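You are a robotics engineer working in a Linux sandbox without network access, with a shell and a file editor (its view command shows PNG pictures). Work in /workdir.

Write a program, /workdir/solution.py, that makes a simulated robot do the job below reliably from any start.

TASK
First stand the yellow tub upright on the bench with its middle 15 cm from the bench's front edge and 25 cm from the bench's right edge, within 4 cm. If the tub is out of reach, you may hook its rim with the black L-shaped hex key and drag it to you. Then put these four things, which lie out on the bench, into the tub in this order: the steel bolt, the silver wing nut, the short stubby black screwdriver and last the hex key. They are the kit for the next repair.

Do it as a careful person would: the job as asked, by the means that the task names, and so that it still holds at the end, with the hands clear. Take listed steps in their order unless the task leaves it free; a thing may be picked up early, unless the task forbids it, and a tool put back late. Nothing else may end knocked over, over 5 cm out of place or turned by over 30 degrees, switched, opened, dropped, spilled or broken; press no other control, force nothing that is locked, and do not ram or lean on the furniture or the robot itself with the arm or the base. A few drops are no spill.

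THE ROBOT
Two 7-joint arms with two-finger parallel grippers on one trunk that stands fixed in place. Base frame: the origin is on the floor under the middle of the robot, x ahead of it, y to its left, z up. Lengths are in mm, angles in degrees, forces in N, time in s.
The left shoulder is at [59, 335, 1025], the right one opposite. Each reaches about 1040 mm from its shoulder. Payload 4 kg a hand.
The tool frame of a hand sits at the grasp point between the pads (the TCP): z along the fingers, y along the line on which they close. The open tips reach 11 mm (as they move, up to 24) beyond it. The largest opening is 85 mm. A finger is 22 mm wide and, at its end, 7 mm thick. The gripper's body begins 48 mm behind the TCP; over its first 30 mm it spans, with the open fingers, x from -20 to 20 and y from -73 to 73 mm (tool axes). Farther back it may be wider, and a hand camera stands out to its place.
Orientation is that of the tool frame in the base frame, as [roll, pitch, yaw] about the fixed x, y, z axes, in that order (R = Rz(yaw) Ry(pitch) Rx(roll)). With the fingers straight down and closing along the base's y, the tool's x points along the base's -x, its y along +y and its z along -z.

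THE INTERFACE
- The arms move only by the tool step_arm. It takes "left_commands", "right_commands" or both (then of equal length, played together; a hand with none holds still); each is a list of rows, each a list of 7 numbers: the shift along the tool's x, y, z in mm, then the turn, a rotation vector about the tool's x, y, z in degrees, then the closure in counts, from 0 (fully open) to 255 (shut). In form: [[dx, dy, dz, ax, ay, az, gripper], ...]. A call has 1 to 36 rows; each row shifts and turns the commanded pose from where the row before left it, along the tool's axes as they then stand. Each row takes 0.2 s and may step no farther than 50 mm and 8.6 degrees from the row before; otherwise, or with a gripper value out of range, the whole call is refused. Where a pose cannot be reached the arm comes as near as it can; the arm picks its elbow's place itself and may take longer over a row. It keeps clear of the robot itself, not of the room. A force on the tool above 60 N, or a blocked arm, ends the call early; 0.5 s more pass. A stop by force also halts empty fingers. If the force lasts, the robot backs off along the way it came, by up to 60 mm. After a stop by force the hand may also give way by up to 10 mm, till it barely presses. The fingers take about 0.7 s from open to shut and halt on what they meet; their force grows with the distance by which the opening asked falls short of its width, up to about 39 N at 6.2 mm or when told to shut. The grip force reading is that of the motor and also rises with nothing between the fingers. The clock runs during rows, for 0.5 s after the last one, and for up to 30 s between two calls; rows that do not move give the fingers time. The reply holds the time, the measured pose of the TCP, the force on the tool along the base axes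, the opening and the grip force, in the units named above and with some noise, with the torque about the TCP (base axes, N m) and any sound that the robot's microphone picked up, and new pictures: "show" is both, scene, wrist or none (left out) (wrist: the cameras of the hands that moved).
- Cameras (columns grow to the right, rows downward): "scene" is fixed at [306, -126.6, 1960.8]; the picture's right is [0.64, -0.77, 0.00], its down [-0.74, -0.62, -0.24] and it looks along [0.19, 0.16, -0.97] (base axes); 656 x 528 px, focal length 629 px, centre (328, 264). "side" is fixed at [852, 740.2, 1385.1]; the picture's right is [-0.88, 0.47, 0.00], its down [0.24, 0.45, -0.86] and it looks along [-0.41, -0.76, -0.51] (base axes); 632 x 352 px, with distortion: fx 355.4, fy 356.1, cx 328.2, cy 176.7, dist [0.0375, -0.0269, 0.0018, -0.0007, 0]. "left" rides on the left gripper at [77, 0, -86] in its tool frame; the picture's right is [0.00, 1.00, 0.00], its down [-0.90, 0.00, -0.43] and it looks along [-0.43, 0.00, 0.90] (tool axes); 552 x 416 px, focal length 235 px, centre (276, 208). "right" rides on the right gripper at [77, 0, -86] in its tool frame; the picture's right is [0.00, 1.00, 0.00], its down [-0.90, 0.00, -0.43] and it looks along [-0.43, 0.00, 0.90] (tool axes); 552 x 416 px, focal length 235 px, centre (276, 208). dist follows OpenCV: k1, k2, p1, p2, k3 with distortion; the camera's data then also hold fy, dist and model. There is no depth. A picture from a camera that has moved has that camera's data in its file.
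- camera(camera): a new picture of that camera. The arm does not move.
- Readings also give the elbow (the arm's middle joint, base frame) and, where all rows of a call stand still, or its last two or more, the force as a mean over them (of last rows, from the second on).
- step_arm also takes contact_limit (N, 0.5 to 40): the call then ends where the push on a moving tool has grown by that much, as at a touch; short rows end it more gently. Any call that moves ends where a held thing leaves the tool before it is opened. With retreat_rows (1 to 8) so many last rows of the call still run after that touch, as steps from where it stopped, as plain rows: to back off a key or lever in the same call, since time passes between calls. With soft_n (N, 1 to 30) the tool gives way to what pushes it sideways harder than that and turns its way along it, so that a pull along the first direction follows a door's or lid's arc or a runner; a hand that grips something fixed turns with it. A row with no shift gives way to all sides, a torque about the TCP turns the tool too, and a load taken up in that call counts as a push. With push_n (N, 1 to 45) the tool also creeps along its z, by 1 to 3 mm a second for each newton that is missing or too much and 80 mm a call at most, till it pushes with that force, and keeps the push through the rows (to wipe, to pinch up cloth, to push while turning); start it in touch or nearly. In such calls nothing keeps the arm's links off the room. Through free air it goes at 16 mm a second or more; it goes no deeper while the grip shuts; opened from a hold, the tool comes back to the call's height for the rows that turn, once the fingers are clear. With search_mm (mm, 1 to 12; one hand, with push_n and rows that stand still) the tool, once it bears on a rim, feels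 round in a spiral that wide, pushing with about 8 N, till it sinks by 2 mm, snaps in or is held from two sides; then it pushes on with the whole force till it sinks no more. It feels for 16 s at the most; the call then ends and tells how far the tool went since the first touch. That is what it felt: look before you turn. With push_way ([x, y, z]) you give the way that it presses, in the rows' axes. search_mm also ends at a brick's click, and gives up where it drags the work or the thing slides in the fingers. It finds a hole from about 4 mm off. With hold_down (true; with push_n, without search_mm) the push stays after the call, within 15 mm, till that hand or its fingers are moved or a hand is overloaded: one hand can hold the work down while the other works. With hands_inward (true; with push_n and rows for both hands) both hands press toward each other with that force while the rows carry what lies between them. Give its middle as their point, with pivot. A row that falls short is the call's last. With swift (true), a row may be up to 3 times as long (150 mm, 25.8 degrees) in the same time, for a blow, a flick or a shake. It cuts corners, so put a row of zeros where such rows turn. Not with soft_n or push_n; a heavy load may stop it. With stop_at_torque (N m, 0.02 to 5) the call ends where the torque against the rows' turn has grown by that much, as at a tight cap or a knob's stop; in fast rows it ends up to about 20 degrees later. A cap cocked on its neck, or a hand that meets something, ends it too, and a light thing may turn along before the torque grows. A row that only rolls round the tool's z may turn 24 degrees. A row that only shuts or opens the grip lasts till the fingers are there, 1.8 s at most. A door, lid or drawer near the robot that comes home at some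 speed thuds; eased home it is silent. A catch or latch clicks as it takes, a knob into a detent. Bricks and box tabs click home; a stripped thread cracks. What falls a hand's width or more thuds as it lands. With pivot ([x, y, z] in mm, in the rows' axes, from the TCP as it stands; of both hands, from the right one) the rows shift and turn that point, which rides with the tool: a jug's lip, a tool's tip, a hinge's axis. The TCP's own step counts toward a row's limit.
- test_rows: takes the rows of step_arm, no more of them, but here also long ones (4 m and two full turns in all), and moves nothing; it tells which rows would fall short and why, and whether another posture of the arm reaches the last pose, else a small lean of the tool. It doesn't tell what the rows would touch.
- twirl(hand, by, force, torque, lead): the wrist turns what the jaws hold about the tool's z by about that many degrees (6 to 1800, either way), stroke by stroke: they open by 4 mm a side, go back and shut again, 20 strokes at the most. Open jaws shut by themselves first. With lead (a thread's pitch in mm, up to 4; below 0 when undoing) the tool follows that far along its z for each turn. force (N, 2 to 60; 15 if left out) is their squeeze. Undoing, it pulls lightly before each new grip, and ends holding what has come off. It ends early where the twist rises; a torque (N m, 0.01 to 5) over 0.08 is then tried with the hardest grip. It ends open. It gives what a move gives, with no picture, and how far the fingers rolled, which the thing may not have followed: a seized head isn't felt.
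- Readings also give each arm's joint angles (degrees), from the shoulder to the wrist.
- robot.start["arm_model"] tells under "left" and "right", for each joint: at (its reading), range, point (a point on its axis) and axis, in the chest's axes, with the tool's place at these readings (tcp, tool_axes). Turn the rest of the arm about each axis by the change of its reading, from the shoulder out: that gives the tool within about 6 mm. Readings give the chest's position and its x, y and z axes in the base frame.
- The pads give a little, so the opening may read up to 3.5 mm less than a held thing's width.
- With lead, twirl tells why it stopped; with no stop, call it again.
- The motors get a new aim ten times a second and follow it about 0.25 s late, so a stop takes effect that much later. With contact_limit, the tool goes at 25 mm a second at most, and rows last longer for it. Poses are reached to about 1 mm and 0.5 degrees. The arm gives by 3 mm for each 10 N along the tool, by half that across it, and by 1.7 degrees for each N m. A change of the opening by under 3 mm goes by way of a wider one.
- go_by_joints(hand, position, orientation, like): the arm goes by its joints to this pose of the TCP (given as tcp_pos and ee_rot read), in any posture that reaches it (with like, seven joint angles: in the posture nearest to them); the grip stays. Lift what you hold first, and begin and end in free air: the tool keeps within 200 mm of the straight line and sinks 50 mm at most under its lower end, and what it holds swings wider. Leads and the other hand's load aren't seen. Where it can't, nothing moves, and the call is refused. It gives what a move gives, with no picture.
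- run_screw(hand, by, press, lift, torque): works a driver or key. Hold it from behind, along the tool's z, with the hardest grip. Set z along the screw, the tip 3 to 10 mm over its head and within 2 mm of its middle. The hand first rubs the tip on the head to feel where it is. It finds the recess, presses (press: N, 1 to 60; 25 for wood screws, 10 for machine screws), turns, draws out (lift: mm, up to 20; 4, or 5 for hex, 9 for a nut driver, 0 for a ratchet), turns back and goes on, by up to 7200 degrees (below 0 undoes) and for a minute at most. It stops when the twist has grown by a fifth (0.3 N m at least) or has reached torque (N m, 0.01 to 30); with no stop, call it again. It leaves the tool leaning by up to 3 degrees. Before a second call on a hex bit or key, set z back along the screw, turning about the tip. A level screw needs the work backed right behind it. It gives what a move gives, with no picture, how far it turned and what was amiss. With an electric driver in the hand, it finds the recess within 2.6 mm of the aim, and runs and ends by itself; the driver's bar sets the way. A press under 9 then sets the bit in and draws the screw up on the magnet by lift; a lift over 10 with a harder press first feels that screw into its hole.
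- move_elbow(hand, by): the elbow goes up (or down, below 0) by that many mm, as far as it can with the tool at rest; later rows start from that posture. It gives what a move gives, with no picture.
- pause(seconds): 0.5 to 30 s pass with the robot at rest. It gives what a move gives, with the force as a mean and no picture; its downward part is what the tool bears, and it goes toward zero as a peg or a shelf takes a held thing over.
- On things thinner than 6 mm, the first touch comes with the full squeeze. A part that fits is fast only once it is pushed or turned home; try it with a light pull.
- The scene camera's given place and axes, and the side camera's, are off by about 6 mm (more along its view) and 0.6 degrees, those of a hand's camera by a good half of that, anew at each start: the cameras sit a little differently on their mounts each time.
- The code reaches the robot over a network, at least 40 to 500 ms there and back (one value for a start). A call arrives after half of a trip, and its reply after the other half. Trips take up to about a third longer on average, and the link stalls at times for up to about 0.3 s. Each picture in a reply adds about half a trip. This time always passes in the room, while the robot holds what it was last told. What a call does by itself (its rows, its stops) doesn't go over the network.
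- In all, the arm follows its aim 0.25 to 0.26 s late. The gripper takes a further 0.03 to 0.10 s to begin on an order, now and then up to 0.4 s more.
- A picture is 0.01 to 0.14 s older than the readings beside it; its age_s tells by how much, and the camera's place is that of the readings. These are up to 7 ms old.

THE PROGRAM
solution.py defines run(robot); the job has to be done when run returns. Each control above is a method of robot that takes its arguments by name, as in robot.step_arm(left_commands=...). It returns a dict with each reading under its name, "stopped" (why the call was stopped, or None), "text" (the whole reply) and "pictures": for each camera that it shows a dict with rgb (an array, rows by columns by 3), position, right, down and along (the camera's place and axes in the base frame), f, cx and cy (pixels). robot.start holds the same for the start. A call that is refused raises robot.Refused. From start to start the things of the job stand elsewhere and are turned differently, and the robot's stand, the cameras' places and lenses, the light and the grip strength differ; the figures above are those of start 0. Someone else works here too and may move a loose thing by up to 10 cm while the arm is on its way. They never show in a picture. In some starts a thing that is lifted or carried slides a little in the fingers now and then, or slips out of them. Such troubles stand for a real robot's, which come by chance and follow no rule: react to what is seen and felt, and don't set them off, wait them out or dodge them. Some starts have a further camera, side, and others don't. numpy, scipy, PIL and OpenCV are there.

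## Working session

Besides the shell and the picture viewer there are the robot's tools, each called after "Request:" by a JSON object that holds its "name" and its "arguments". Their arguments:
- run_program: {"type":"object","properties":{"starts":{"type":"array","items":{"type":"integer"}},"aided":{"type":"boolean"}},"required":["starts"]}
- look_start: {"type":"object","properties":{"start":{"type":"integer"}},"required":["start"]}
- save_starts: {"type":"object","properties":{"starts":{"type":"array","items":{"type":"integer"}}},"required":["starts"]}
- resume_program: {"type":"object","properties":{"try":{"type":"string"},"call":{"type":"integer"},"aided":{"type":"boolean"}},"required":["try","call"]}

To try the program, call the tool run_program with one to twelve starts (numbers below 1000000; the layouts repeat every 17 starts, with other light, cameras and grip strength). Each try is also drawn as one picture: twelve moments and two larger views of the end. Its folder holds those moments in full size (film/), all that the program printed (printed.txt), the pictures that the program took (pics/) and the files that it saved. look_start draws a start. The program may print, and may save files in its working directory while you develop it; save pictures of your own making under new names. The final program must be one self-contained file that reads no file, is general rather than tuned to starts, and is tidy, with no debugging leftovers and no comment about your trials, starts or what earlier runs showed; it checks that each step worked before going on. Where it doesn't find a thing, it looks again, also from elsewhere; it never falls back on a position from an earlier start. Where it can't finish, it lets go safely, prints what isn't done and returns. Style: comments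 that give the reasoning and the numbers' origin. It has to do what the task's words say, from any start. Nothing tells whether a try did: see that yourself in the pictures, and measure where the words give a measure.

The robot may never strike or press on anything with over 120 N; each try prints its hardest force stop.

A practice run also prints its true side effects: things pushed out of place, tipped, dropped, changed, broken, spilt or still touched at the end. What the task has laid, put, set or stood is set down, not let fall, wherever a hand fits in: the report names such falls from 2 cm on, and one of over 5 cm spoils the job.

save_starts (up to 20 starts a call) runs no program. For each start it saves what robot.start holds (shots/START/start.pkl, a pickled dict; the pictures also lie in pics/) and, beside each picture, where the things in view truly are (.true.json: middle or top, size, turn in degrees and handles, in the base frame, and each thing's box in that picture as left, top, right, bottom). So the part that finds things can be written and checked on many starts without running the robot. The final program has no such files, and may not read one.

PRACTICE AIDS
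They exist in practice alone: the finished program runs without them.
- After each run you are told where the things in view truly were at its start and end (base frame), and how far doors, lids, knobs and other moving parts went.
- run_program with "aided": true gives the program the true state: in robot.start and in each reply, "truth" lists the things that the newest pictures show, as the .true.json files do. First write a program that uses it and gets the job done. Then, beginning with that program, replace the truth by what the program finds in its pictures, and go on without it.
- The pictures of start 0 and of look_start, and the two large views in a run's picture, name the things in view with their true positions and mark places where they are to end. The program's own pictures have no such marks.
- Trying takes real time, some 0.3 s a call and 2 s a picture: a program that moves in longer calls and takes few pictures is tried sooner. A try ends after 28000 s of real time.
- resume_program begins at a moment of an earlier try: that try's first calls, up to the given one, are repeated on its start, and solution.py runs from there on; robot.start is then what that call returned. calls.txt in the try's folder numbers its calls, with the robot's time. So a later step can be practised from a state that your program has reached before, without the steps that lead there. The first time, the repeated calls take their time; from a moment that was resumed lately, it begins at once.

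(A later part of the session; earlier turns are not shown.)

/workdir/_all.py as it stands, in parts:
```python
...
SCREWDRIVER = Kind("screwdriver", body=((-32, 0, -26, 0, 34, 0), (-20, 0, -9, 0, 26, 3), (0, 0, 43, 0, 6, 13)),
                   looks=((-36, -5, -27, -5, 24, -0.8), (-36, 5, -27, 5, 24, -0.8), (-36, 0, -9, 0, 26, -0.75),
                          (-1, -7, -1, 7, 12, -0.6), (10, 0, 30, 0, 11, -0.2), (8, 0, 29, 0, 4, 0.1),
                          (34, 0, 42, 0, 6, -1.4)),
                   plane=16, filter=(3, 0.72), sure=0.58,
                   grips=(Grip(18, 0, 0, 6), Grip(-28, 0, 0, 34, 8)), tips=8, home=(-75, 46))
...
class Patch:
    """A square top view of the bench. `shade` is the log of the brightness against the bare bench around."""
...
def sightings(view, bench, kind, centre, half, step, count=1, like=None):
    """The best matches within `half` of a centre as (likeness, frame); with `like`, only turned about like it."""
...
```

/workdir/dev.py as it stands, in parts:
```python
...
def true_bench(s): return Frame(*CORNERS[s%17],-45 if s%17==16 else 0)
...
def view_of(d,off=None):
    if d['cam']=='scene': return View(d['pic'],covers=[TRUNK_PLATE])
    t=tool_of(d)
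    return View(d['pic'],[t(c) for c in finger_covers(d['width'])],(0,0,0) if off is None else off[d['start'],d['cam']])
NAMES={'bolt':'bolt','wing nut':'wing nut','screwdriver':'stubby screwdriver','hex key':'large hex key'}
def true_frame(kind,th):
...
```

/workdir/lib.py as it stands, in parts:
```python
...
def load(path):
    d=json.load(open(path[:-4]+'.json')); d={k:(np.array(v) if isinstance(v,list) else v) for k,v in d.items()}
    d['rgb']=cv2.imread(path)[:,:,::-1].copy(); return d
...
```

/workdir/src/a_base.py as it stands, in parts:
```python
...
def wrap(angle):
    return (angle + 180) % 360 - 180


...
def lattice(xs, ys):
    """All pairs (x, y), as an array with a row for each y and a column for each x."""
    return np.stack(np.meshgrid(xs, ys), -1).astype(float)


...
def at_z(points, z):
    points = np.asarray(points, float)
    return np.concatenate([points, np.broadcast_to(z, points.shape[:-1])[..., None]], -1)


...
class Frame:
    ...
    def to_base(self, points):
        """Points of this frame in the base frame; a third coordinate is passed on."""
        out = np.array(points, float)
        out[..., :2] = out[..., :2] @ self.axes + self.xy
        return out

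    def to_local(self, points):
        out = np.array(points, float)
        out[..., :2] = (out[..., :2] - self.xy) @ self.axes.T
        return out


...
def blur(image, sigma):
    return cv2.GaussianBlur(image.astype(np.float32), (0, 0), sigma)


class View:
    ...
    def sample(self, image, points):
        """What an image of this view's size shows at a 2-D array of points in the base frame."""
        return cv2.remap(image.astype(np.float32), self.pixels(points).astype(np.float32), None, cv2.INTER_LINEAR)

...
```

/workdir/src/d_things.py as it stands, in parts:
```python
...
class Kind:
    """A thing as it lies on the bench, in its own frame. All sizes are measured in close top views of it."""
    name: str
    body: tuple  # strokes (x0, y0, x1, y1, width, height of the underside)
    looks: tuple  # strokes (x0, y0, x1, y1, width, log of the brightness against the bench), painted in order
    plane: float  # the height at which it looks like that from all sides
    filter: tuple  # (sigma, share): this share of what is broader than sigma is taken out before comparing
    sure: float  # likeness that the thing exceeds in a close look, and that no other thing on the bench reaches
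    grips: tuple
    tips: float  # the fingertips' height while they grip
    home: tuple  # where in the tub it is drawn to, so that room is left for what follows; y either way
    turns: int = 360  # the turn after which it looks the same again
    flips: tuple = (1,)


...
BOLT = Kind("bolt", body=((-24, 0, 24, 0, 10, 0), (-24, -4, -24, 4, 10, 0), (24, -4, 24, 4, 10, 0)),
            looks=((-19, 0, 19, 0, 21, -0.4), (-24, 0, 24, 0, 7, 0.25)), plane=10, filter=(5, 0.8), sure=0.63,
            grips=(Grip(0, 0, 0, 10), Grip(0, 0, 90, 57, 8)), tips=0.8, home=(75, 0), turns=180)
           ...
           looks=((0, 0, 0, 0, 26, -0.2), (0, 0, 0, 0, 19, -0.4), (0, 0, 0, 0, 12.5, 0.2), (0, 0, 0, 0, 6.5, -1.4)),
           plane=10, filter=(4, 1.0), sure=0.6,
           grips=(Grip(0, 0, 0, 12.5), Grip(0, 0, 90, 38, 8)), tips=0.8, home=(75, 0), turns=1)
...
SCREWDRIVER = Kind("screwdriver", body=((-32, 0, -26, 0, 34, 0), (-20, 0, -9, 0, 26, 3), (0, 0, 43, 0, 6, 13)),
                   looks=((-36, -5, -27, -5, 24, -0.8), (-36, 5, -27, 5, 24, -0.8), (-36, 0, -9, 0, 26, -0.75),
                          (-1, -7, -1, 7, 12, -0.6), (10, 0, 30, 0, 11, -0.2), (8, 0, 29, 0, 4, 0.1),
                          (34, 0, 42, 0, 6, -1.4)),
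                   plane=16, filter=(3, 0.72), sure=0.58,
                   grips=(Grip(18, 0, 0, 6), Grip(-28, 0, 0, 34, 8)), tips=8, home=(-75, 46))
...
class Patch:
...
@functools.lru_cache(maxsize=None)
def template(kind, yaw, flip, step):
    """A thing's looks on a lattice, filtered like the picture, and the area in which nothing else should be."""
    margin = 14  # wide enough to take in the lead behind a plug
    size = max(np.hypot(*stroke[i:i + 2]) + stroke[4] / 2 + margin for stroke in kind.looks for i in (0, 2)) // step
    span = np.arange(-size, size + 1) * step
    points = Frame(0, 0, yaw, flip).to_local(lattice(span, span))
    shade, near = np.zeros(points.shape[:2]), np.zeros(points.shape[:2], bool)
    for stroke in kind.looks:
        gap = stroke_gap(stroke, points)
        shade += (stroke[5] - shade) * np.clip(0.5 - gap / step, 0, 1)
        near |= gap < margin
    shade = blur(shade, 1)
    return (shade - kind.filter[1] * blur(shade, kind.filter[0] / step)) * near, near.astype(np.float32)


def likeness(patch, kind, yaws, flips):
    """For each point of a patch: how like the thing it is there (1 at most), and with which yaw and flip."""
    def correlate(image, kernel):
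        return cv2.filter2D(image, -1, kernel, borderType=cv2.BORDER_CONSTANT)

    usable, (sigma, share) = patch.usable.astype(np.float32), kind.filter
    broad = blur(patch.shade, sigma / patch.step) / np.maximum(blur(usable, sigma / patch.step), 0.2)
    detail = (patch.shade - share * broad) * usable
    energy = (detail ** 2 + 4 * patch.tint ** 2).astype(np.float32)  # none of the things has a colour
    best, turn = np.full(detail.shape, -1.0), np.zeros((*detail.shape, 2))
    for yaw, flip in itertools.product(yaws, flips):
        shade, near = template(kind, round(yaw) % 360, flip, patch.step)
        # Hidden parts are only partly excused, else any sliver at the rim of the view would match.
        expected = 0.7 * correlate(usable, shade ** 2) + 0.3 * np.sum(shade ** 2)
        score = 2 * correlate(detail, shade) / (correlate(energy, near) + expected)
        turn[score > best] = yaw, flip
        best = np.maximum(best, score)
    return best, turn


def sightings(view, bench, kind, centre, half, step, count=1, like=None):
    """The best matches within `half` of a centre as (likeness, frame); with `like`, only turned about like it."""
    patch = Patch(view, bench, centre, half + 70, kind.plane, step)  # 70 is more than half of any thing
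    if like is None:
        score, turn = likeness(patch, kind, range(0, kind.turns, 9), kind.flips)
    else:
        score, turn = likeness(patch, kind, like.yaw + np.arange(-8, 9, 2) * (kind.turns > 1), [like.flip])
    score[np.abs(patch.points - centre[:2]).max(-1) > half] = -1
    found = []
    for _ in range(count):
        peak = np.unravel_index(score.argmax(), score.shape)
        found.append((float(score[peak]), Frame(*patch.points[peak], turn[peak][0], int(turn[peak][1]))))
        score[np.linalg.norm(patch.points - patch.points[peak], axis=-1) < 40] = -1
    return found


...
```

```bash
cd /workdir; cat > t13.py <<'E'
from dev import *
D=pickle.load(open('set.pkl','rb')); OFF=pickle.load(open('off.pkl','rb'))
S=[d for d in D if d['cam']!='scene' and d['cam']!='side' and d['label'].startswith('stubby screwdriver') and d['label'].split()[-1] in('look','pre','low')]
print(len(S))
ims=[]
for d in S:
    if d['label'].endswith('pre'): continue
    v=view_of(d,OFF); f=true_frame(SCREWDRIVER,d['truth'])
    pts=at_z(f.to_base(lattice(np.arange(-70,70,0.6),np.arange(-35,35,0.6))),816)
    im=v.sample(v.rgb,pts).clip(0,255).astype(np.uint8)[:,:,::-1].copy()
    cv2.putText(im,f"{d['start']} {d['label'][-4:]}",(3,12),0,0.4,(0,0,255),1); ims.append(im)
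n=6
while len(ims)%n: ims.append(ims[0]*0)
cv2.imwrite('v/sd.png',np.vstack([np.hstack(ims[i:i+n]) for i in range(0,len(ims),n)]))
sub=[d for d in D if d['cam'] in('left','right')]
pickle.dump([d for d in sub if d['label'].split()[-1] in ('look','pre','low','survey','survey0')],open('set2.pkl','wb'))
E
python3 t13.py
```

```text
42
```

View /workdir/v/sd.png

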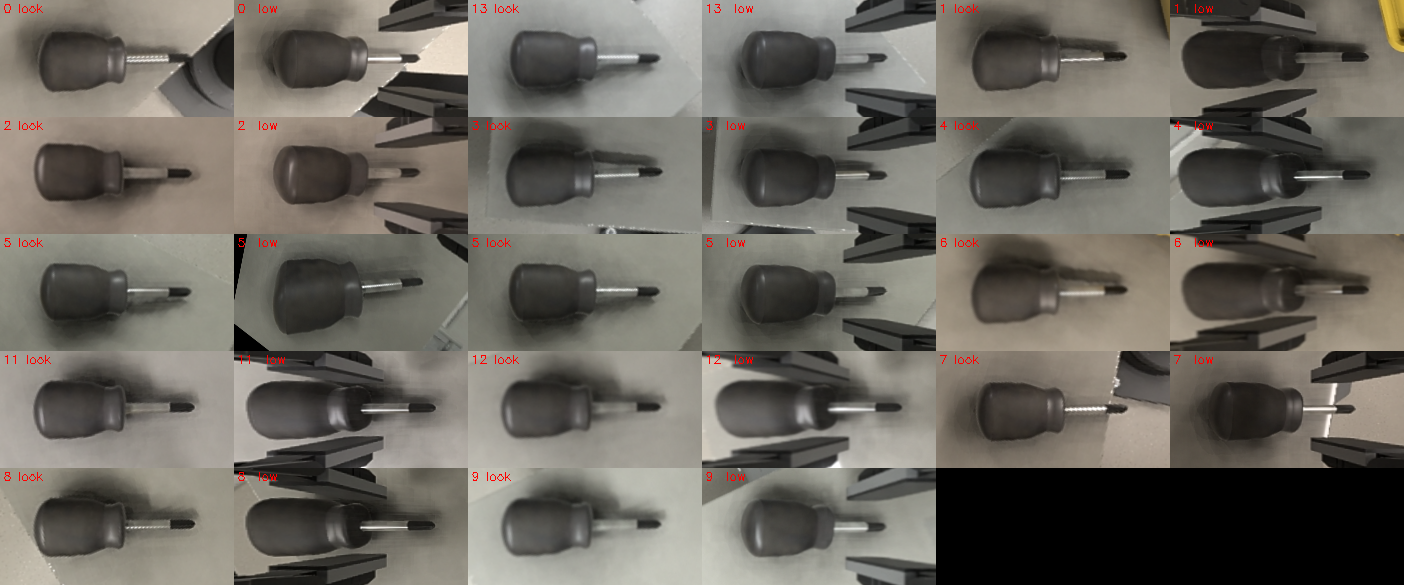

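```bash
cd /workdir; cat > t14.py <<'E'
from dev import *
D=pickle.load(open('set2.pkl','rb')); OFF=pickle.load(open('off.pkl','rb'))
S=[d for d in D if d['label'] in('stubby screwdriver look','stubby screwdriver pre')]
# mean shade in the thing's frame
acc=[]
for d in S:
    v=view_of(d,OFF); f=true_frame(SCREWDRIVER,d['truth']); b=true_bench(d['start'])
    p=Patch(v,b,f.xy,110,16,1)
    q=f.to_base(lattice(np.arange(-70,70,1.),np.arange(-35,36,1.)))-p.points[0,0]
    sh=cv2.remap(p.shade,q.astype(np.float32),None,cv2.INTER_LINEAR); us=cv2.remap(p.usable.astype(np.float32),q.astype(np.float32),None,cv2.INTER_LINEAR)
    acc.append(np.where(us>.99,sh,np.nan))
m=np.nanmedian(np.array(acc+[a[::-1] for a in acc]),0)
np.set_printoptions(linewidth=250)
print(np.arange(-52,52,3))
for y in range(0,28,2): print(y,(m[35+y,18:122:3]*10).round().astype(int))
E
python3 t14.py
```

```text
[-52 -49 -46 -43 -40 -37 -34 -31 -28 -25 -22 -19 -16 -13 -10  -7  -4  -1   2   5   8  11  14  17  20  23  26  29  32  35  38  41  44  47  50]
0 [ -2  -6  -6  -7  -6  -6  -6  -6  -6  -6  -6  -6  -7  -6  -6  -5  -4  -5  -6  -5  -2   0   1   1   1   1   1   0  -9 -11 -11 -11  -6   0   0]
2 [ -1  -5  -6  -7  -7  -6  -6  -6  -6  -6  -6  -6  -6  -6  -6  -5  -5  -5  -6  -6  -3  -2  -2  -2  -2  -1  -2  -2  -7 -10  -9  -7  -2   0   0]
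4 [-1 -5 -6 -8 -7 -7 -6 -6 -6 -6 -6 -7 -7 -7 -6 -6 -5 -5 -6 -6 -5 -4 -3 -3 -3 -2 -2 -2 -3 -3 -2 -1 -1  0  0]
6 [-1 -4 -6 -8 -8 -7 -6 -6 -6 -7 -7 -7 -7 -7 -6 -6 -6 -5 -6 -6 -5 -5 -4 -3 -2 -2 -2 -2 -2 -1 -1 -1  0  0  0]
8 [-1 -3 -6 -8 -8 -7 -6 -6 -7 -7 -7 -7 -7 -7 -7 -7 -6 -6 -7 -7 -6 -3 -2 -2 -1 -1 -1 -1 -1 -1  0  0  0  0  0]
10 [-1 -3 -5 -7 -9 -8 -7 -7 -7 -7 -7 -7 -8 -8 -8 -8 -7 -7 -8 -7 -3 -2 -1 -1 -1 -1 -1 -1  0  0  0  0  0  0  0]
12 [-1 -2 -6 -7 -9 -9 -8 -8 -8 -8 -8 -8 -9 -9 -9 -7 -6 -6 -7 -4 -1 -1 -1 -1 -1 -1 -1  0  0  0  0  0  0  0  0]
14 [-1 -1 -4 -6 -8 -9 -9 -9 -9 -9 -8 -9 -9 -9 -8 -5 -3 -3 -3 -1 -1 -1 -1  0 -1  0  0  0  0  0  0  0  0  0  0]
16 [ 0 -1 -2 -5 -7 -8 -9 -9 -9 -8 -9 -8 -8 -6 -3 -3 -2 -1 -1 -1 -1 -1  0  0  0  0  0  0  0  0  0  0  0  0  0]
18 [ 0  0 -1 -2 -3 -4 -5 -5 -5 -5 -5 -4 -3 -2 -2 -2 -1 -1 -1 -1  0  0  0  0  0  0  0  0  0  0  0  0  0  0  0]
20 [ 0  0  0 -1 -1 -1 -1 -1 -1 -2 -2 -2 -2 -2 -2 -1 -1 -1 -1  0  0  0  0  0  0  0  0  0  0  0  0  0  0  0  0]
22 [ 0  0  0  0 -1 -1 -1 -1 -1 -1 -1 -1 -1 -1 -1 -1 -1 -1  0  0  0  0  0  0  0  0  0  0  0  0  0  0  0  0  0]
24 [ 0  0  0  0  0 -1 -1 -1 -1 -1 -1 -1 -1 -1 -1 -1 -1  0  0  0  0  0  0  0  0  0  0  0  0  0  0  0  0  0  0]
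26 [ 0  0  0  0  0  0 -1 -1 -1 -1 -1 -1 -1 -1 -1 -1  0  0  0  0  0  0  0  0  0  0  0  0  0  0  0  0  0  0  0]
```

```bash
cd /workdir; cat > t15.py <<'E'
from dev import *
D=pickle.load(open('set2.pkl','rb')); OFF=pickle.load(open('off.pkl','rb'))
S=[d for d in D if d['label'] in('stubby screwdriver look',)]
looks=((-38,-7,-18,-7,21,-0.85),(-38,7,-18,7,21,-0.85),(-38,0,-8,0,26,-0.8),(1,-8,1,8,10,-0.7),(-40,0,0,0,17,-0.6),
       (10,0,30,0,14,-0.25),(9,0,29,0,4,0.15),(33,0,42,0,6,-1.2))
for filt in [(2,1.0),(3,1.0),(2,.9),(3,.9),(4,1.0),(2,.8)]:
    K=replace(SCREWDRIVER,looks=looks,filter=filt)
    out=[]
    for d in S:
        v=view_of(d,OFF); f=true_frame(K,d['truth']); b=true_bench(d['start'])
        (sc,m),(s2,_)=sightings(v,b,K,f.xy,90,1.5,2); (sc2,m),=sightings(v,b,K,m.xy,5,1,like=m)
        out.append((round(sc,2),round(sc2,2),*f.to_local(m.xy).round().astype(int).tolist(),int(wrap(m.yaw-f.yaw)),round(s2,2)))
    print(filt); print(*out)
E
python3 t15.py
```

```text
(2, 1.0)
(0.3, 0.34, 75, 4, -173, 0.25) (0.42, 0.44, 76, -5, 173, 0.26) (0.34, 0.44, 0, 0, -2, 0.33) (0.37, 0.4, 75, -3, 178, 0.32) (0.3, 0.26, -30, 46, -110, 0.3) (0.39, 0.46, 1, 1, -3, 0.38) (0.4, 0.44, 76, -3, 176, 0.32) (0.35, 0.37, 76, 0, -179, 0.26) (0.36, 0.36, 75, -3, 178, 0.27) (0.39, 0.45, 77, -3, 178, 0.27) (0.53, 0.58, 0, -1, -2, 0.47) (0.31, 0.44, 1, 0, -1, 0.27) (0.36, 0.43, 77, 0, -178, 0.35) (0.46, 0.45, 76, -1, -179, 0.38)
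(3, 1.0)
(0.37, 0.39, 75, 6, -171, 0.36) (0.49, 0.5, 76, -5, 172, 0.3) (0.47, 0.56, 0, 0, -2, 0.4) (0.45, 0.66, 0, -1, 0, 0.44) (0.44, 0.57, 2, 0, -3, 0.36) (0.52, 0.57, 1, 1, -3, 0.44) (0.5, 0.51, 76, -3, 176, 0.46) (0.44, 0.44, 76, -4, 175, 0.4) (0.41, 0.4, 75, -7, 172, 0.36) (0.48, 0.49, 77, -3, 178, 0.34) (0.63, 0.65, 0, -1, -2, 0.52) (0.44, 0.54, 4, 1, -1, 0.35) (0.44, 0.47, 77, 0, -178, 0.43) (0.51, 0.49, 75, -6, 173, 0.43)
(2, 0.9)
(0.44, 0.44, -56, 3, 178, 0.44) (0.45, 0.57, 2, 0, -1, 0.44) (0.48, 0.55, 0, 0, -2, 0.45) (0.49, 0.65, 0, -1, 0, 0.44) (0.46, 0.56, 2, 0, -3, 0.43) (0.52, 0.56, 0, 0, -3, 0.43) (0.5, 0.51, 4, 0, 0, 0.43) (0.45, 0.51, 4, 0, 0, 0.42) (0.46, 0.41, -16, -28, -62, 0.41) (0.41, 0.43, -55, 3, 173, 0.4) (0.65, 0.67, 0, -1, -2, 0.51) (0.51, 0.58, 1, 0, -1, 0.47) (0.41, 0.43, -55, 3, 172, 0.36) (0.5, 0.5, -54, 4, 171, 0.47)
(3, 0.9)
(0.48, 0.66, 1, 1, -2, 0.42) (0.48, 0.49, 76, -5, 172, 0.44) (0.53, 0.61, 0, 0, -2, 0.4) (0.54, 0.71, 0, -1, 0, 0.46) (0.51, 0.61, 2, 0, -3, 0.42) (0.58, 0.61, 0, 0, -3, 0.44) (0.54, 0.55, 1, 0, 0, 0.48) (0.49, 0.56, 2, 0, 0, 0.42) (0.45, 0.57, 1, 0, -3, 0.42) (0.46, 0.48, 77, -3, 178, 0.43) (0.68, 0.69, 0, -1, -2, 0.51) (0.55, 0.62, 2, 0, -1, 0.46) (0.43, 0.45, -56, 3, 174, 0.42) (0.5, 0.48, -54, 4, 171, 0.49)
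(4, 1.0)
(0.47, 0.67, 1, 1, -2, 0.41) (0.53, 0.53, 76, -5, 172, 0.37) (0.54, 0.61, 0, 0, -2, 0.42) (0.53, 0.71, 0, -1, 0, 0.47) (0.52, 0.62, 2, 0, -3, 0.38) (0.58, 0.62, 0, 0, -3, 0.47) (0.54, 0.53, 76, -3, 176, 0.53) (0.47, 0.55, 2, 0, 0, 0.47) (0.42, 0.41, 75, -7, 172, 0.42) (0.51, 0.51, 77, 0, -178, 0.4) (0.67, 0.69, 0, -1, -2, 0.54) (0.53, 0.61, 3, 1, -1, 0.39) (0.47, 0.49, 77, -2, -180, 0.47) (0.53, 0.5, 75, -6, 173, 0.46)
(2, 0.8)
(0.63, 0.73, 1, 0, -2, 0.61) (0.64, 0.68, 1, 1, -1, 0.59) (0.61, 0.65, 1, 0, -2, 0.58) (0.65, 0.75, 0, -1, 0, 0.57) (0.61, 0.57, -38, 15, 116, 0.59) (0.64, 0.65, 0, 1, -3, 0.57) (0.64, 0.63, 2, 0, 0, 0.6) (0.6, 0.64, 2, 0, 0, 0.59) (0.62, 0.58, -16, -28, -62, 0.6) (0.58, 0.68, 1, 0, -2, 0.55) (0.73, 0.73, 0, -1, -2, 0.63) (0.68, 0.71, 1, 0, -1, 0.64) (0.55, 0.56, -55, 4, 172, 0.54) (0.63, 0.61, -13, -26, -54, 0.62)
```

```bash
cd /workdir; python3 - <<'E'
import re
p='src/d_things.py'; s=open(p).read()
s=s.replace("""    filter: tuple  # (sigma, share): this share of what is broader than sigma is taken out before comparing
""","""    filters: tuple  # (sigma, share): this share of what is broader than sigma is taken out; all must agree
""")
s=s.replace("filter=(5, 0.8)","filters=((5, 0.8),)").replace("filter=(4, 1.0)","filters=((4, 1.0),)")
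s=s.replace("""looks=((-36, -5, -27, -5, 24, -0.8), (-36, 5, -27, 5, 24, -0.8), (-36, 0, -9, 0, 26, -0.75),
                          (-1, -7, -1, 7, 12, -0.6), (10, 0, 30, 0, 11, -0.2), (8, 0, 29, 0, 4, 0.1),
                          (34, 0, 42, 0, 6, -1.4)),
                   plane=16, filter=(3, 0.72), sure=0.58,""","""looks=((-38, -7, -18, -7, 21, -0.85), (-38, 7, -18, 7, 21, -0.85), (-38, 0, -8, 0, 26, -0.8),
                          (1, -8, 1, 8, 10, -0.7), (-40, 0, 0, 0, 17, -0.6), (10, 0, 30, 0, 14, -0.25),
                          (9, 0, 29, 0, 4, 0.15), (33, 0, 42, 0, 6, -1.2)),
                   plane=16, filters=((4, 0.3), (4, 1.0)), sure=0.58,""")
s=s.replace("def template(kind, yaw, flip, step):","def template(kind, yaw, flip, step, sigma, share):")
s=s.replace("(shade - kind.filter[1] * blur(shade, kind.filter[0] / step))","(shade - share * blur(shade, sigma / step))")
old=s[s.index("    usable, (sigma, share) = patch"):s.index("    return best, turn")]
new='''    usable, details = patch.usable.astype(np.float32), []
    for sigma, share in kind.filters:
        broad = blur(patch.shade, sigma / patch.step) / np.maximum(blur(usable, sigma / patch.step), 0.2)
        detail = (patch.shade - share * broad) * usable
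        details.append((detail, (detail ** 2 + 4 * patch.tint ** 2).astype(np.float32)))  # no thing has a colour
    best, turn = np.full(usable.shape, -1.0), np.zeros((*usable.shape, 2))
    for yaw, flip in itertools.product(yaws, flips):
        score = 1.0
        for (sigma, share), (detail, energy) in zip(kind.filters, details):
            shade, near = template(kind, round(yaw) % 360, flip, patch.step, sigma, share)
            # Hidden parts are only partly excused, else any sliver at the rim of the view would match.
            expected = 0.7 * correlate(usable, shade ** 2) + 0.3 * np.sum(shade ** 2)
            match = 2 * correlate(detail, shade) / (correlate(energy, near) + expected)
            score = score * np.maximum(match, 0) ** (1 / len(details))
        turn[score > best] = yaw, flip
        best = np.maximum(best, score)
'''
s=s.replace(old,new).replace("range(0, kind.turns, 9)","range(0, kind.turns, 6)").replace("np.arange(-8, 9, 2)","np.arange(-6, 7, 1.5)")
open(p,'w').write(s)
E
cat > t15.py <<'E'
from dev import *
D=pickle.load(open('set2.pkl','rb')); OFF=pickle.load(open('off.pkl','rb'))
S=[d for d in D if d['label'] in('stubby screwdriver look',)]
N=[d for d in D if d['label'] in('large hex key look','bolt look')][::3]
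for filt in [((4,.3),(4,1.0)),((4,0),(3,1.0)),((4,.5),(4,1.0),(2,1.0))]:
    K=replace(SCREWDRIVER,filters=filt)
    out=[];t0=time.time()
    for d in S:
        v=view_of(d,OFF); f=true_frame(K,d['truth']); b=true_bench(d['start'])
        (sc,m),(s2,_)=sightings(v,b,K,f.xy,90,1.5,2); (sc2,m),=sightings(v,b,K,m.xy,5,1,like=m)
        out.append((round(sc,2),round(sc2,2),*f.to_local(m.xy).round().astype(int).tolist(),int(wrap(m.yaw-f.yaw)),round(s2,2)))
    print(filt,(time.time()-t0)/len(S)); print(*out)
    print([round(sightings(view_of(d,OFF),true_bench(d['start']),K,np.array(d['tcp'][:2]),120,1.5)[0][0],2) for d in N])
E
python3 t15.py
```

```text
((4, 0.3), (4, 1.0)) 1.1536072833197457
(0.74, 0.75, 1, 0, -1, 0.52) (0.65, 0.67, 2, 0, 0, 0.46) (0.65, 0.68, 1, 0, -2, 0.47) (0.67, 0.79, 0, -1, 1, 0.56) (0.65, 0.67, 2, 0, -2, 0.49) (0.66, 0.68, 0, 1, -3, 0.52) (0.57, 0.65, 2, 0, 0, 0.44) (0.6, 0.66, 2, 0, -1, 0.44) (0.65, 0.66, 1, 0, -2, 0.45) (0.68, 0.71, 1, -1, -1, 0.51) (0.74, 0.74, 0, -1, -2, 0.58) (0.72, 0.73, 4, 0, -2, 0.56) (0.62, 0.66, 1, -1, -1, 0.52) (0.7, 0.71, 0, -1, -1, 0.57)
[0.38, 0.36, 0.42, 0.39, 0.37, 0.41, 0.68, 0.38, 0.37, 0.38, 0.39, 0.4, 0.15, 0.29]
((4, 0), (3, 1.0)) 1.152968100139073
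(0.69, 0.72, 1, 0, -1, 0.49) (0.62, 0.65, 2, 0, 0, 0.44) (0.62, 0.67, 1, 0, -2, 0.45) (0.63, 0.77, 0, -1, 1, 0.53) (0.62, 0.65, 2, 0, -2, 0.47) (0.63, 0.66, 0, 0, -3, 0.49) (0.53, 0.61, 2, 0, 0, 0.43) (0.56, 0.64, 2, 0, -1, 0.42) (0.63, 0.64, 1, 0, -2, 0.44) (0.65, 0.69, 1, -1, -1, 0.49) (0.72, 0.73, 0, -1, -2, 0.55) (0.68, 0.69, 4, 0, -2, 0.54) (0.58, 0.65, 2, 0, -1, 0.49) (0.68, 0.69, 0, -1, -1, 0.54)
[0.35, 0.35, 0.39, 0.39, 0.36, 0.39, 0.66, 0.37, 0.35, 0.35, 0.35, 0.37, 0.15, 0.27]
((4, 0.5), (4, 1.0), (2, 1.0)) 1.7508294412067957
(0.59, 0.63, 1, 0, -1, 0.39) (0.52, 0.57, 2, 0, 0, 0.45) (0.51, 0.59, 1, 0, -2, 0.36) (0.51, 0.7, 0, -1, 1, 0.44) (0.54, 0.59, 2, 0, -2, 0.38) (0.55, 0.59, 0, 0, -3, 0.4) (0.42, 0.46, 75, -4, 174, 0.41) (0.45, 0.54, 2, 0, -1, 0.38) (0.56, 0.58, 1, 0, -2, 0.41) (0.56, 0.62, 0, 0, -1, 0.42) (0.66, 0.68, 0, -1, -2, 0.48) (0.57, 0.6, 0, 0, -2, 0.43) (0.49, 0.58, 2, 0, -1, 0.39) (0.61, 0.64, 0, 0, -1, 0.46)
[0.33, 0.27, 0.34, 0.32, 0.29, 0.39, 0.63, 0.31, 0.3, 0.35, 0.32, 0.28, 0.12, 0.2]
```

```bash
cd /workdir; sed -i 's/plane=16, filters=((4, 0.3), (4, 1.0)), sure=0.58/plane=16, filters=((4, 0.3), (4, 1.0)), sure=0.55/' src/d_things.py; for r in 007_start1 007_start6 008_start9 008_start10 007_start2; do echo == $r; grep -n -B2 -A1 -i "left the tool\|truth moved" runs/$r/printed.txt | grep -v "^--" | cut -c1-230 | grep -i -B1 "left the tool\|moved large\|moved parts" | head -30; done
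```

```text
== 007_start1
25-60.7 tub lift right [ 755. -302.  905.] -4 -> [755.3, -304.0, 905.0] w 3.0 35.2 [0.3, -0.6, -1.5] [-0.25, -0.15, -1.09] []
26:    truth moved parts tub [758.0, -256.0, 836.0] -> [757.0, -257.0, 875.0] 86.0 3 [838.0, 913.0]
27-64.9 tub carry right [507. -50. 905.] 90 -> [508.1, -49.1, 905.0] w 3.0 35.2 [-0.2, 0.2, -1.0] [-0.44, 0.35, -1.17] []
28:    truth moved parts tub [757.0, -257.0, 875.0] -> [461.0, -50.0, 875.0] 180.0 3 [838.0, 913.0]
29-67.7 tub set right [507. -50. 855.] 90 -> [507.9, -47.8, 866.3] w 3.0 35.1 [-0.3, 0.5, -0.1] None ['stopped in row 2 (right hand): the force on the tool changed']
30:    truth moved parts tub [461.0, -50.0, 875.0] -> [461.0, -49.0, 837.0] -180.0 2 [800.0, 874.0]
--
93-195.6 large hex key lift left [408. 331. 910.] 120 -> [405.1, 329.6, 909.7] w 8.7 39.7 [0.6, -0.1, -1.1] [-0.24, -0.08, -0.26] []
94:    truth moved large hex key [415.0, 346.0, 804.0] -> [415.0, 346.0, 888.0] -60.0 0 [884.0, 892.0]
95-202.3 large hex key carry left [458. -54. 910.] 279 -> [455.4, -56.1, 910.6] w 8.7 40.2 [0.5, 0.0, 0.5] [0.09, -0.47, -0.31] []
96:    truth moved large hex key [415.0, 346.0, 888.0] -> [440.0, -67.0, 889.0] 99.0 0 [885.0, 893.0]
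97:203.5 large hex key set left [458. -54. 823.] 279 -> [455.8, -56.4, 910.9] w 0.0 30.0 [0.3, -0.1, -0.8] None ['stopped in row 1 (left hand): the held thing left the tool; the commanded pose is now the measured one']
98:    truth moved bolt [461.0, 4.0, 813.0] -> [463.0, 15.0, 812.0] 1.0 60 [799.0, 826.0]
99:    truth moved large hex key [440.0, -67.0, 889.0] -> [477.0, -59.0, 809.0] 124.0 142 [783.0, 836.0]
== 007_start6
22-51.7 tub lift right [ 847. -223.  905.] -1 -> [847.6, -223.3, 905.2] w 3.2 20.3 [-0.3, -0.1, -0.8] [-0.14, 0.13, -0.72] []
23:    truth moved parts tub [848.0, -176.0, 836.0] -> [847.0, -178.0, 848.0] 88.0 5 [809.0, 887.0]
24-55.7 tub carry right [608.  -0. 905.] 90 -> [608.2, -1.7, 904.7] w 2.9 20.5 [1.2, 0.7, -0.7] [0.26, 0.6, -0.02] []
25:    truth moved parts tub [847.0, -178.0, 848.0] -> [561.0, -3.0, 850.0] -180.0 2 [813.0, 887.0]
--
27-57.3 tub set right [608.  -0. 855.] 90 -> [608.5, -1.3, 894.5] w 3.5 20.5 [-0.6, 0.4, 1.3] None ['stopped in row 1 (right hand): the force on the tool changed']
28:    truth moved parts tub [561.0, -3.0, 850.0] -> [558.0, -4.0, 845.0] -179.0 4 [806.0, 884.0]
--
37-69.8 bolt low right [527.  -3. 850.] 0 -> [527.1, -2.6, 849.9] w 30.4 0.4 [0.1, -0.5, 0.4] [0.44, -0.15, -0.2] []
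38:    truth moved parts tub [559.0, -6.0, 844.0] -> [531.0, -37.0, 844.0] -151.0 8 [799.0, 889.0]
--
40-71.7 bolt down right [527.  -3. 826.] 0 -> [527.3, -2.3, 835.8] w 29.9 0.1 [-0.8, 0.9, 1.0] None ['stopped in row 1 (right hand): the force on the tool changed']
41:    truth moved parts tub [531.0, -37.0, 844.0] -> [528.0, -34.0, 845.0] -151.0 7 [799.0, 890.0]
42-73.4 bolt close right [527.  -3. 826.] 0 -> [528.8, -3.2, 834.6] w 0.0 15.0 [-0.2, -0.4, 13.4] [0.28, -1.14, 12.4] []
43:    truth moved parts tub [528.0, -34.0, 845.0] -> [530.0, -20.0, 843.0] -152.0 6 [799.0, 887.0]
44:74.5 up right [529.  -3. 930.] 35 -> [527.5, -4.1, 846.0] w 0.0 19.8 [-0.1, -0.2, 3.9] None ['stopped in row 3 (right hand): the held thing left the tool; the commanded pose is now the measured one']
45-76.4 bolt look right [464. -67. 930.] 34 -> [462.6, -69.1, 928.8] w 85.0 0.0 [-0.2, -0.2, -0.3] [-0.24, -0.33, 0.6] []
46:    truth moved parts tub [532.0, -20.0, 842.0] -> [518.0, -43.0, 844.0] -151.0 10 [799.0, 889.0]
--
49-80.4 bolt low right [485. -57. 850.] 26 -> [488.9, -54.3, 902.9] w 51.3 5.2 [-0.1, -0.4, 10.5] None ['stops so far: 1, the hardest at 68 N', 'stopped in row 3 (right hand): the force on the tool passed its limit at 68 N (the re
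50:    truth moved parts tub [520.0, -43.0, 844.0] -> [528.0, -41.0, 844.0] -153.0 4 [805.0, 883.0]
--
52-82.7 bolt close right [485. -57. 826.] 26 -> [490.3, -50.0, 906.3] w 0.1 15.0 [-1.3, 0.9, 2.6] None ['stops so far: 2, the hardest at 68 N', 'stopped in row 3 (right hand): the force on the tool passed its limit at 61 N (the re
53:    truth moved parts tub [528.0, -40.0, 844.0] -> [532.0, -33.0, 843.0] -150.0 5 [803.0, 883.0]
54:    truth moved bolt [491.0, -54.0, 809.0] -> [490.0, -50.0, 809.0] 24.0 11 [798.0, 820.0]
55:83.8 up right [490. -50. 930.] 33 -> [491.3, -51.0, 917.0] w 0.1 20.2 [0.6, 0.4, 0.6] None ['stops so far: 2, the hardest at 68 N', 'stopped in row 3 (right hand): the held thing left the tool; the commanded pose is now the mea
--
58-88.3 bolt low right [487. -51. 850.] 24 -> [495.1, -46.6, 894.8] w 66.0 3.2 [0.9, 0.8, 4.1] None ['stops so far: 3, the hardest at 68 N', 'stopped in row 3 (right hand): the force on the tool passed its limit at 68 N (the readi
59:    truth moved parts tub [534.0, -31.0, 842.0] -> [554.0, -26.0, 842.0] -146.0 6 [799.0, 885.0]
--
== 008_start9
24-58.5 tub lift right [ 751. -166.  905.] 14 -> [750.5, -166.5, 904.8] w 3.1 24.7 [-0.5, 0.0, -1.3] [0.07, -0.01, -1.29] []
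25:    truth moved parts tub [762.0, -212.0, 836.0] -> [762.0, -212.0, 871.0] 104.0 3 [834.0, 908.0]
26-62.4 tub carry right [462. -50. 905.] 90 -> [462.3, -50.6, 905.7] w 3.1 24.4 [-0.5, 0.4, -1.7] [-0.42, 0.43, -1.35] []
27:    truth moved parts tub [762.0, -212.0, 871.0] -> [509.0, -50.0, 867.0] 180.0 3 [829.0, 906.0]
28-65.0 tub set right [462. -50. 855.] 90 -> [462.8, -50.6, 874.9] w 3.1 25.1 [0.1, -1.6, -0.8] None ['stopped in row 2 (right hand): the force on the tool changed']
29:    truth moved parts tub [509.0, -50.0, 867.0] -> [510.0, -51.0, 837.0] 180.0 2 [800.0, 874.0]
--
37-78.7 bolt low right [456.  64. 850.] -2 -> [455.6, 63.4, 850.3] w 30.6 0.2 [1.0, 0.6, -0.5] [-0.11, 0.52, 0.23] []
38:    truth moved parts tub [509.0, -50.0, 835.0] -> [570.0, -41.0, 835.0] -152.0 0 [800.0, 870.0]
--
55-101.9 bolt low right [495.   2. 850.] -21 -> [495.9, 4.2, 860.7] w 32.2 3.9 [-1.2, -0.1, 15.6] [-1.78, -0.92, 15.12] []
56:    truth moved parts tub [567.0, -40.0, 835.0] -> [571.0, -38.0, 836.0] -150.0 1 [800.0, 872.0]
--
59-104.9 bolt close right [495.   2. 826.] -21 -> [499.7, 6.9, 860.4] w 26.1 29.0 [-7.2, -3.6, 53.0] [-7.98, -4.01, 53.83] []
60:    truth moved parts tub [572.0, -37.0, 835.0] -> [579.0, -32.0, 837.0] -146.0 2 [800.0, 875.0]
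--
63-106.7 bolt lift right [495.   2. 910.] -21 -> [492.3, -2.7, 873.7] w 4.9 26.3 [-0.3, 0.3, 1.3] [-0.31, 0.49, 1.05] []
64:    truth moved parts tub [579.0, -32.0, 837.0] -> [546.0, 66.0, 840.0] -64.0 5 [800.0, 881.0]
--
66-109.4 bolt carry right [542.   5. 910.] 29 -> [542.7, 5.0, 909.2] w 4.3 26.2 [-0.5, -0.1, -1.4] [0.34, 0.1, -1.92] []
67:    truth moved parts tub [546.0, 66.0, 840.0] -> [529.0, 92.0, 878.0] -17.0 4 [840.0, 917.0]
--
69-112.2 bolt set right [542.   5. 824.] 29 -> [541.2, 4.1, 869.2] w 4.3 25.9 [0.5, -0.6, -1.7] None ['stopped in row 2 (right hand): the force on the tool changed']
70:    truth moved parts tub [529.0, 92.0, 878.0] -> [527.0, 91.0, 838.0] -17.0 4 [800.0, 877.0]
--
118-211.9 large hex key lift left [438. 208. 910.] 355 -> [437.2, 209.0, 911.8] w 8.7 28.7 [0.1, 0.5, -0.3] [-0.32, -0.18, -0.34] []
119:    truth moved large hex key [446.0, 191.0, 804.0] -> [448.0, 191.0, 890.0] 174.0 0 [886.0, 894.0]
120:215.7 large hex key carry left [530.  97. 910.] 83 -> [531.0, 96.4, 909.3] w 0.0 23.6 [-0.6, 0.4, -0.6] [-0.07, -0.63, -0.41] ['stopped in row 14 (left hand): the held thing left the tool; the commanded pose is now the measure
121:    truth moved large hex key [448.0, 191.0, 890.0] -> [510.0, 96.0, 809.0] -73.0 140 [782.0, 837.0]
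--
== 008_start10
19-44.8 tub pre right [ 737. -212.  915.] 86 -> [736.9, -212.6, 915.7] w 39.5 0.1 [-0.1, 0.7, -0.2] [0.03, 0.06, -0.21] []
20:    truth moved parts tub [784.0, -215.0, 835.0] -> [859.0, -223.0, 835.0] 178.0 0 [800.0, 870.0]
--
101-174.2 stubby screwdriver open right [ 763. -217.  912.] 68 -> [761.8, -217.2, 910.8] w 16.2 0.0 [0.1, -0.6, -0.4] [0.02, -0.03, 0.03] []
102:    truth moved parts tub [859.0, -223.0, 835.0] -> [864.0, -223.0, 835.0] 176.0 0 [800.0, 870.0]
--
135-219.0 large hex key carry right [ 864. -228.  910.] 276 -> [700.8, 12.6, 854.5] w 8.8 24.9 [0.0, -0.1, -0.2] None ['right hand out of reach, approached as far as the arm can: row 7 (row 7: joint 4 at its end (1 is at the shoul
136:    truth moved large hex key [639.0, 136.0, 804.0] -> [712.0, -5.0, 833.0] 179.0 0 [829.0, 837.0]
137-221.1 large hex key set right [ 864. -228.  823.] 276 -> [719.1, -18.5, 849.3] w 8.8 25.0 [-0.3, -0.6, -0.7] None ['right hand out of reach, approached as far as the arm can: row 2 (row 2: joint 4 at its end (1 is at the shoul
138:    truth moved large hex key [712.0, -5.0, 833.0] -> [728.0, -37.0, 828.0] 168.0 1 [823.0, 832.0]
139-222.6 large hex key open right [719. -18. 850.] 276 -> [717.7, -19.5, 849.6] w 17.8 0.1 [-0.2, -0.2, 0.8] None ['right hand out of reach, approached as far as the arm can: row 4 (row 4: joint 4 at its end (1 is at the shoulder
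140:    truth moved large hex key [728.0, -37.0, 828.0] -> [726.0, -59.0, 804.0] 165.0 0 [800.0, 807.0]
--
149-236.5 large hex key lift right [721. -40. 910.] 345 -> [718.8, -40.8, 876.2] w 8.6 24.4 [-1.0, -0.3, -0.5] None ['right hand out of reach, approached as far as the arm can: row 4 (row 4: joint 4 at its end (1 is at the shoulde
150:    truth moved large hex key [726.0, -60.0, 804.0] -> [725.0, -60.0, 854.0] 165.0 0 [850.0, 858.0]
151-237.5 large hex key carry right [ 864. -228.  910.] 276 -> [724.2, -50.8, 876.8] w 8.6 24.4 [0.1, 0.0, 0.3] None ['right hand out of reach, approached as far as the arm can: row 1 (row 1: joint 4 at its end (1 is at the should
152:    truth moved large hex key [725.0, -60.0, 854.0] -> [729.0, -70.0, 855.0] 162.0 1 [851.0, 860.0]
153-238.9 large hex key set right [ 864. -228.  823.] 276 -> [732.6, -65.1, 872.8] w 8.6 24.7 [0.6, 0.2, -0.8] None ['right hand out of reach, approached as far as the arm can: row 1 (row 1: joint 4 at its end (1 is at the shoulde
154:    truth moved large hex key [729.0, -70.0, 855.0] -> [736.0, -85.0, 851.0] 157.0 1 [846.0, 856.0]
155-242.1 large hex key open right [733. -65. 874.] 276 -> [730.5, -65.7, 872.7] w 18.0 0.1 [-0.8, 0.0, -0.6] [-0.01, -0.09, 0.17] []
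156:    truth moved large hex key [736.0, -85.0, 851.0] -> [731.0, -118.0, 804.0] 166.0 0 [800.0, 807.0]
--
165-258.1 large hex key lift right [726. -99. 910.] 346 -> [726.2, -98.8, 910.6] w 8.9 24.9 [-0.4, -0.1, 0.2] [-0.38, -0.02, -0.38] []
166:    truth moved large hex key [731.0, -118.0, 804.0] -> [731.0, -118.0, 889.0] 166.0 0 [885.0, 893.0]
167-259.2 large hex key carry right [ 864. -228.  910.] 276 -> [735.1, -108.3, 909.2] w 8.9 25.0 [-0.7, -0.5, -0.2] None ['right hand out of reach, approached as far as the arm can: row 1 (row 1: joint 4 at its end (1 is at the sh
168:    truth moved large hex key [731.0, -118.0, 889.0] -> [738.0, -128.0, 888.0] 161.0 0 [884.0, 892.0]
169-260.4 large hex key set right [ 864. -228.  823.] 276 -> [740.6, -115.9, 903.9] w 8.9 25.0 [0.4, 0.2, -0.1] None ['right hand out of reach, approached as far as the arm can: row 1 (row 1: joint 4 at its end (1 is at the should
170:    truth moved large hex key [738.0, -128.0, 888.0] -> [743.0, -135.0, 882.0] 157.0 1 [878.0, 887.0]
171-263.6 large hex key open right [ 741. -116.  905.] 276 -> [739.7, -116.3, 905.1] w 17.7 0.2 [0.4, -0.3, 0.3] [0.15, -0.24, -0.01] []
172:    truth moved large hex key [743.0, -135.0, 882.0] -> [790.0, -56.0, 810.0] 127.0 6 [800.0, 819.0]
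== 007_start2
25-55.7 tub lift right [ 745. -282.  905.] -1 -> [745.1, -283.2, 903.3] w 3.0 38.4 [0.0, -0.6, -0.7] [-0.1, 0.29, -1.33] []
26:    truth moved parts tub [746.0, -235.0, 836.0] -> [747.0, -236.0, 873.0] -91.0 3 [835.0, 910.0]
27-59.5 tub carry right [507. -50. 905.] 450 -> [506.6, -50.8, 903.7] w 3.0 38.1 [-1.0, 0.5, -1.3] [0.1, 0.08, -1.4] []
28:    truth moved parts tub [747.0, -236.0, 873.0] -> [460.0, -50.0, 873.0] 0.0 3 [836.0, 910.0]
29-62.0 tub set right [507. -50. 855.] 450 -> [506.7, -50.7, 867.5] w 3.0 38.1 [0.3, 0.0, -0.2] None ['stopped in row 2 (right hand): the force on the tool changed']
30:    truth moved parts tub [460.0, -50.0, 873.0] -> [460.0, -50.0, 837.0] 0.0 3 [800.0, 874.0]
--
89-173.9 large hex key low left [471. 143. 850.] 28 -> [469.3, 143.1, 849.5] w 28.0 0.0 [-0.4, 0.6, -0.2] [-0.13, -0.28, -0.63] []
90:    truth moved large hex key [454.0, 154.0, 804.0] -> [518.0, 117.0, 804.0] 28.0 0 [800.0, 807.0]
--
99-190.9 large hex key lift left [535. 106. 910.] 28 -> [533.7, 105.7, 909.1] w 9.0 43.3 [0.2, -0.2, -0.5] [-0.23, 0.26, -0.17] []
100:    truth moved large hex key [518.0, 117.0, 804.0] -> [519.0, 117.0, 889.0] 28.0 1 [885.0, 893.0]
101-195.0 large hex key carry left [460. -46. 910.] -80 -> [459.3, -46.3, 909.0] w 9.0 43.0 [0.2, 0.6, -1.6] [-0.07, -0.51, -0.46] []
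102:    truth moved large hex key [519.0, 117.0, 889.0] -> [475.0, -35.0, 888.0] -80.0 0 [884.0, 892.0]
103-198.2 large hex key set left [460. -46. 823.] -80 -> [458.5, -45.9, 852.9] w 9.0 42.9 [-0.1, -1.2, 0.7] None ['stopped in row 3 (left hand): the force on the tool changed ']
104:    truth moved large hex key [475.0, -35.0, 888.0] -> [474.0, -35.0, 832.0] -80.0 0 [828.0, 836.0]
105-199.6 large hex key open left [458. -46. 854.] -80 -> [458.6, -45.8, 853.8] w 18.4 0.1 [0.6, 0.3, 0.8] [-0.06, -0.17, 0.09] []
106:    truth moved large hex key [474.0, -35.0, 832.0] -> [463.0, -36.0, 809.0] -80.0 25 [789.0, 829.0]
```

Request:
{"name": "run_program", "arguments": {"starts": [1], "aided": true}}

```text
start 1: the program ran to its end; ended at 232 s after 90 calls; force stops 0; side effects: none; picture: runs/009_start1/film.png
truly, at the start (base frame, mm): parts tub middle [758.0, -255.0, 835.0], turned 86.0 degrees; bolt middle [483.0, 80.0, 809.0], turned -100.0 degrees; wing nut middle [543.0, 227.0, 810.0], turned -64.0 degrees; stubby screwdriver middle [426.0, -202.0, 816.0], turned 103.0 degrees; large hex key middle [418.0, 348.0, 804.0], turned -60.0 degrees
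truly, at the end (base frame, mm): parts tub middle [457.0, -48.0, 835.0], turned 179.0 degrees; bolt middle [461.0, 3.0, 813.0], turned -2.0 degrees; wing nut middle [454.0, -23.0, 814.0], turned 1.0 degrees; stubby screwdriver middle [443.0, -70.0, 821.0], turned 71.0 degrees; large hex key middle [449.0, -63.0, 809.0], turned 96.0 degrees; heater lead middle [645.0, 622.0, 805.0]; heater plug middle [664.0, 487.0, 832.0], turned 104.0 degrees; thermostat middle [670.0, 550.0, 828.0], turned -90.0 degrees
truly, parts that move: fan lock ring turns from 0 (shut) to 360 (open) degrees: 360 at the start, 360 to 360 on the way, 360 at the end; fan rotor turns from 0 (shut) to 360 (open) degrees: -0 at the start, -0 to -0 on the way, -0 at the end; sensor housing slides from 0 (shut) to 0 (open) mm: 0 at the start, 0 to 0 on the way, 0 at the end; power button slides from 0 (shut) to 1 (open) mm: -0 at the start, -0 to -0 on the way, -0 at the end; heater lock ring turns from 0 (shut) to 360 (open) degrees: 0 at the start, 0 to 0 on the way, 0 at the end; settings button slides from 0 (shut) to 1 (open) mm: -0 at the start, -0 to -0 on the way, -0 at the end; down arrow button slides from 0 (shut) to 1 (open) mm: -0 at the start, -0 to -0 on the way, -0 at the end; up arrow button slides from 0 (shut) to 1 (open) mm: -0 at the start, -0 to -0 on the way, -0 at the end
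.0, 825.1] w 9.0 39.7 [-1.2, 0.5, 0.3] [-0.06, -0.09, -0.04] []
210.5 large hex key lift left [408. 331. 910.] 120 -> [409.0, 330.3, 910.1] w 9.0 39.9 [0.4, -0.4, -0.4] [-0.11, 0.34, -0.1] []
    truth moved large hex key [418.0, 348.0, 804.0] -> [419.0, 348.0, 889.0] -61.0 0 [885.0, 892.0]
217.2 large hex key carry left [457. -53. 910.] 279 -> [455.9, -52.9, 909.1] w 9.0 39.5 [0.1, -0.2, -0.5] [-0.23, -0.38, -0.54] []
    truth moved large hex key [419.0, 348.0, 889.0] -> [440.0, -66.0, 888.0] 99.0 0 [884.0, 891.0]
220.7 large hex key set left [457. -53. 823.] 279 -> [455.4, -52.2, 853.3] w 7.8 39.9 [0.2, -0.1, -0.8] None ['stopped in row 3 (left hand): the force on the tool changed ']
    truth moved wing nut [457.0, -24.0, 814.0] -> [453.0, -23.0, 814.0] 1.0 0 [804.0, 823.0]
    truth moved large hex key [440.0, -66.0, 888.0] -> [442.0, -65.0, 838.0] 99.0 28 [825.0, 852.0]
222.3 large hex key open left [455. -52. 854.] 279 -> [455.8, -52.0, 854.1] w 16.8 0.0 [-0.2, -0.2, -0.3] [0.06, 0.28, 0.14] []
    truth moved large hex key [442.0, -65.0, 838.0] -> [449.0, -63.0, 809.0] 96.0 25 [789.0, 829.0]
224.0 large hex key out left [457. -53. 920.] 279 -> [457.1, -54.8, 919.7] w 16.8 0.0 [-0.2, 0.5, 0.5] [0.21, 0.22, 1.18] []
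226.2 large hex key check left [414.  -6. 980.] -44 -> [414.5, -6.5, 980.8] w 85.3 0.1 [-0.6, -0.4, -0.3] [0.18, 0.45, 0.26] []
227.6 up left [414.  -6. 981.] -44 -> [415.5, -6.7, 981.6] w 85.3 0.1 [-0.2, 0.0, -0.7] [-0.03, 0.11, -0.05] []
231.7 park left [ 300.  560. 1050.] 43 -> [302.1, 560.4, 1050.6] w 85.3 0.1 [-0.1, -0.7, 0.4] [-0.13, 0.38, 0.12] []
```

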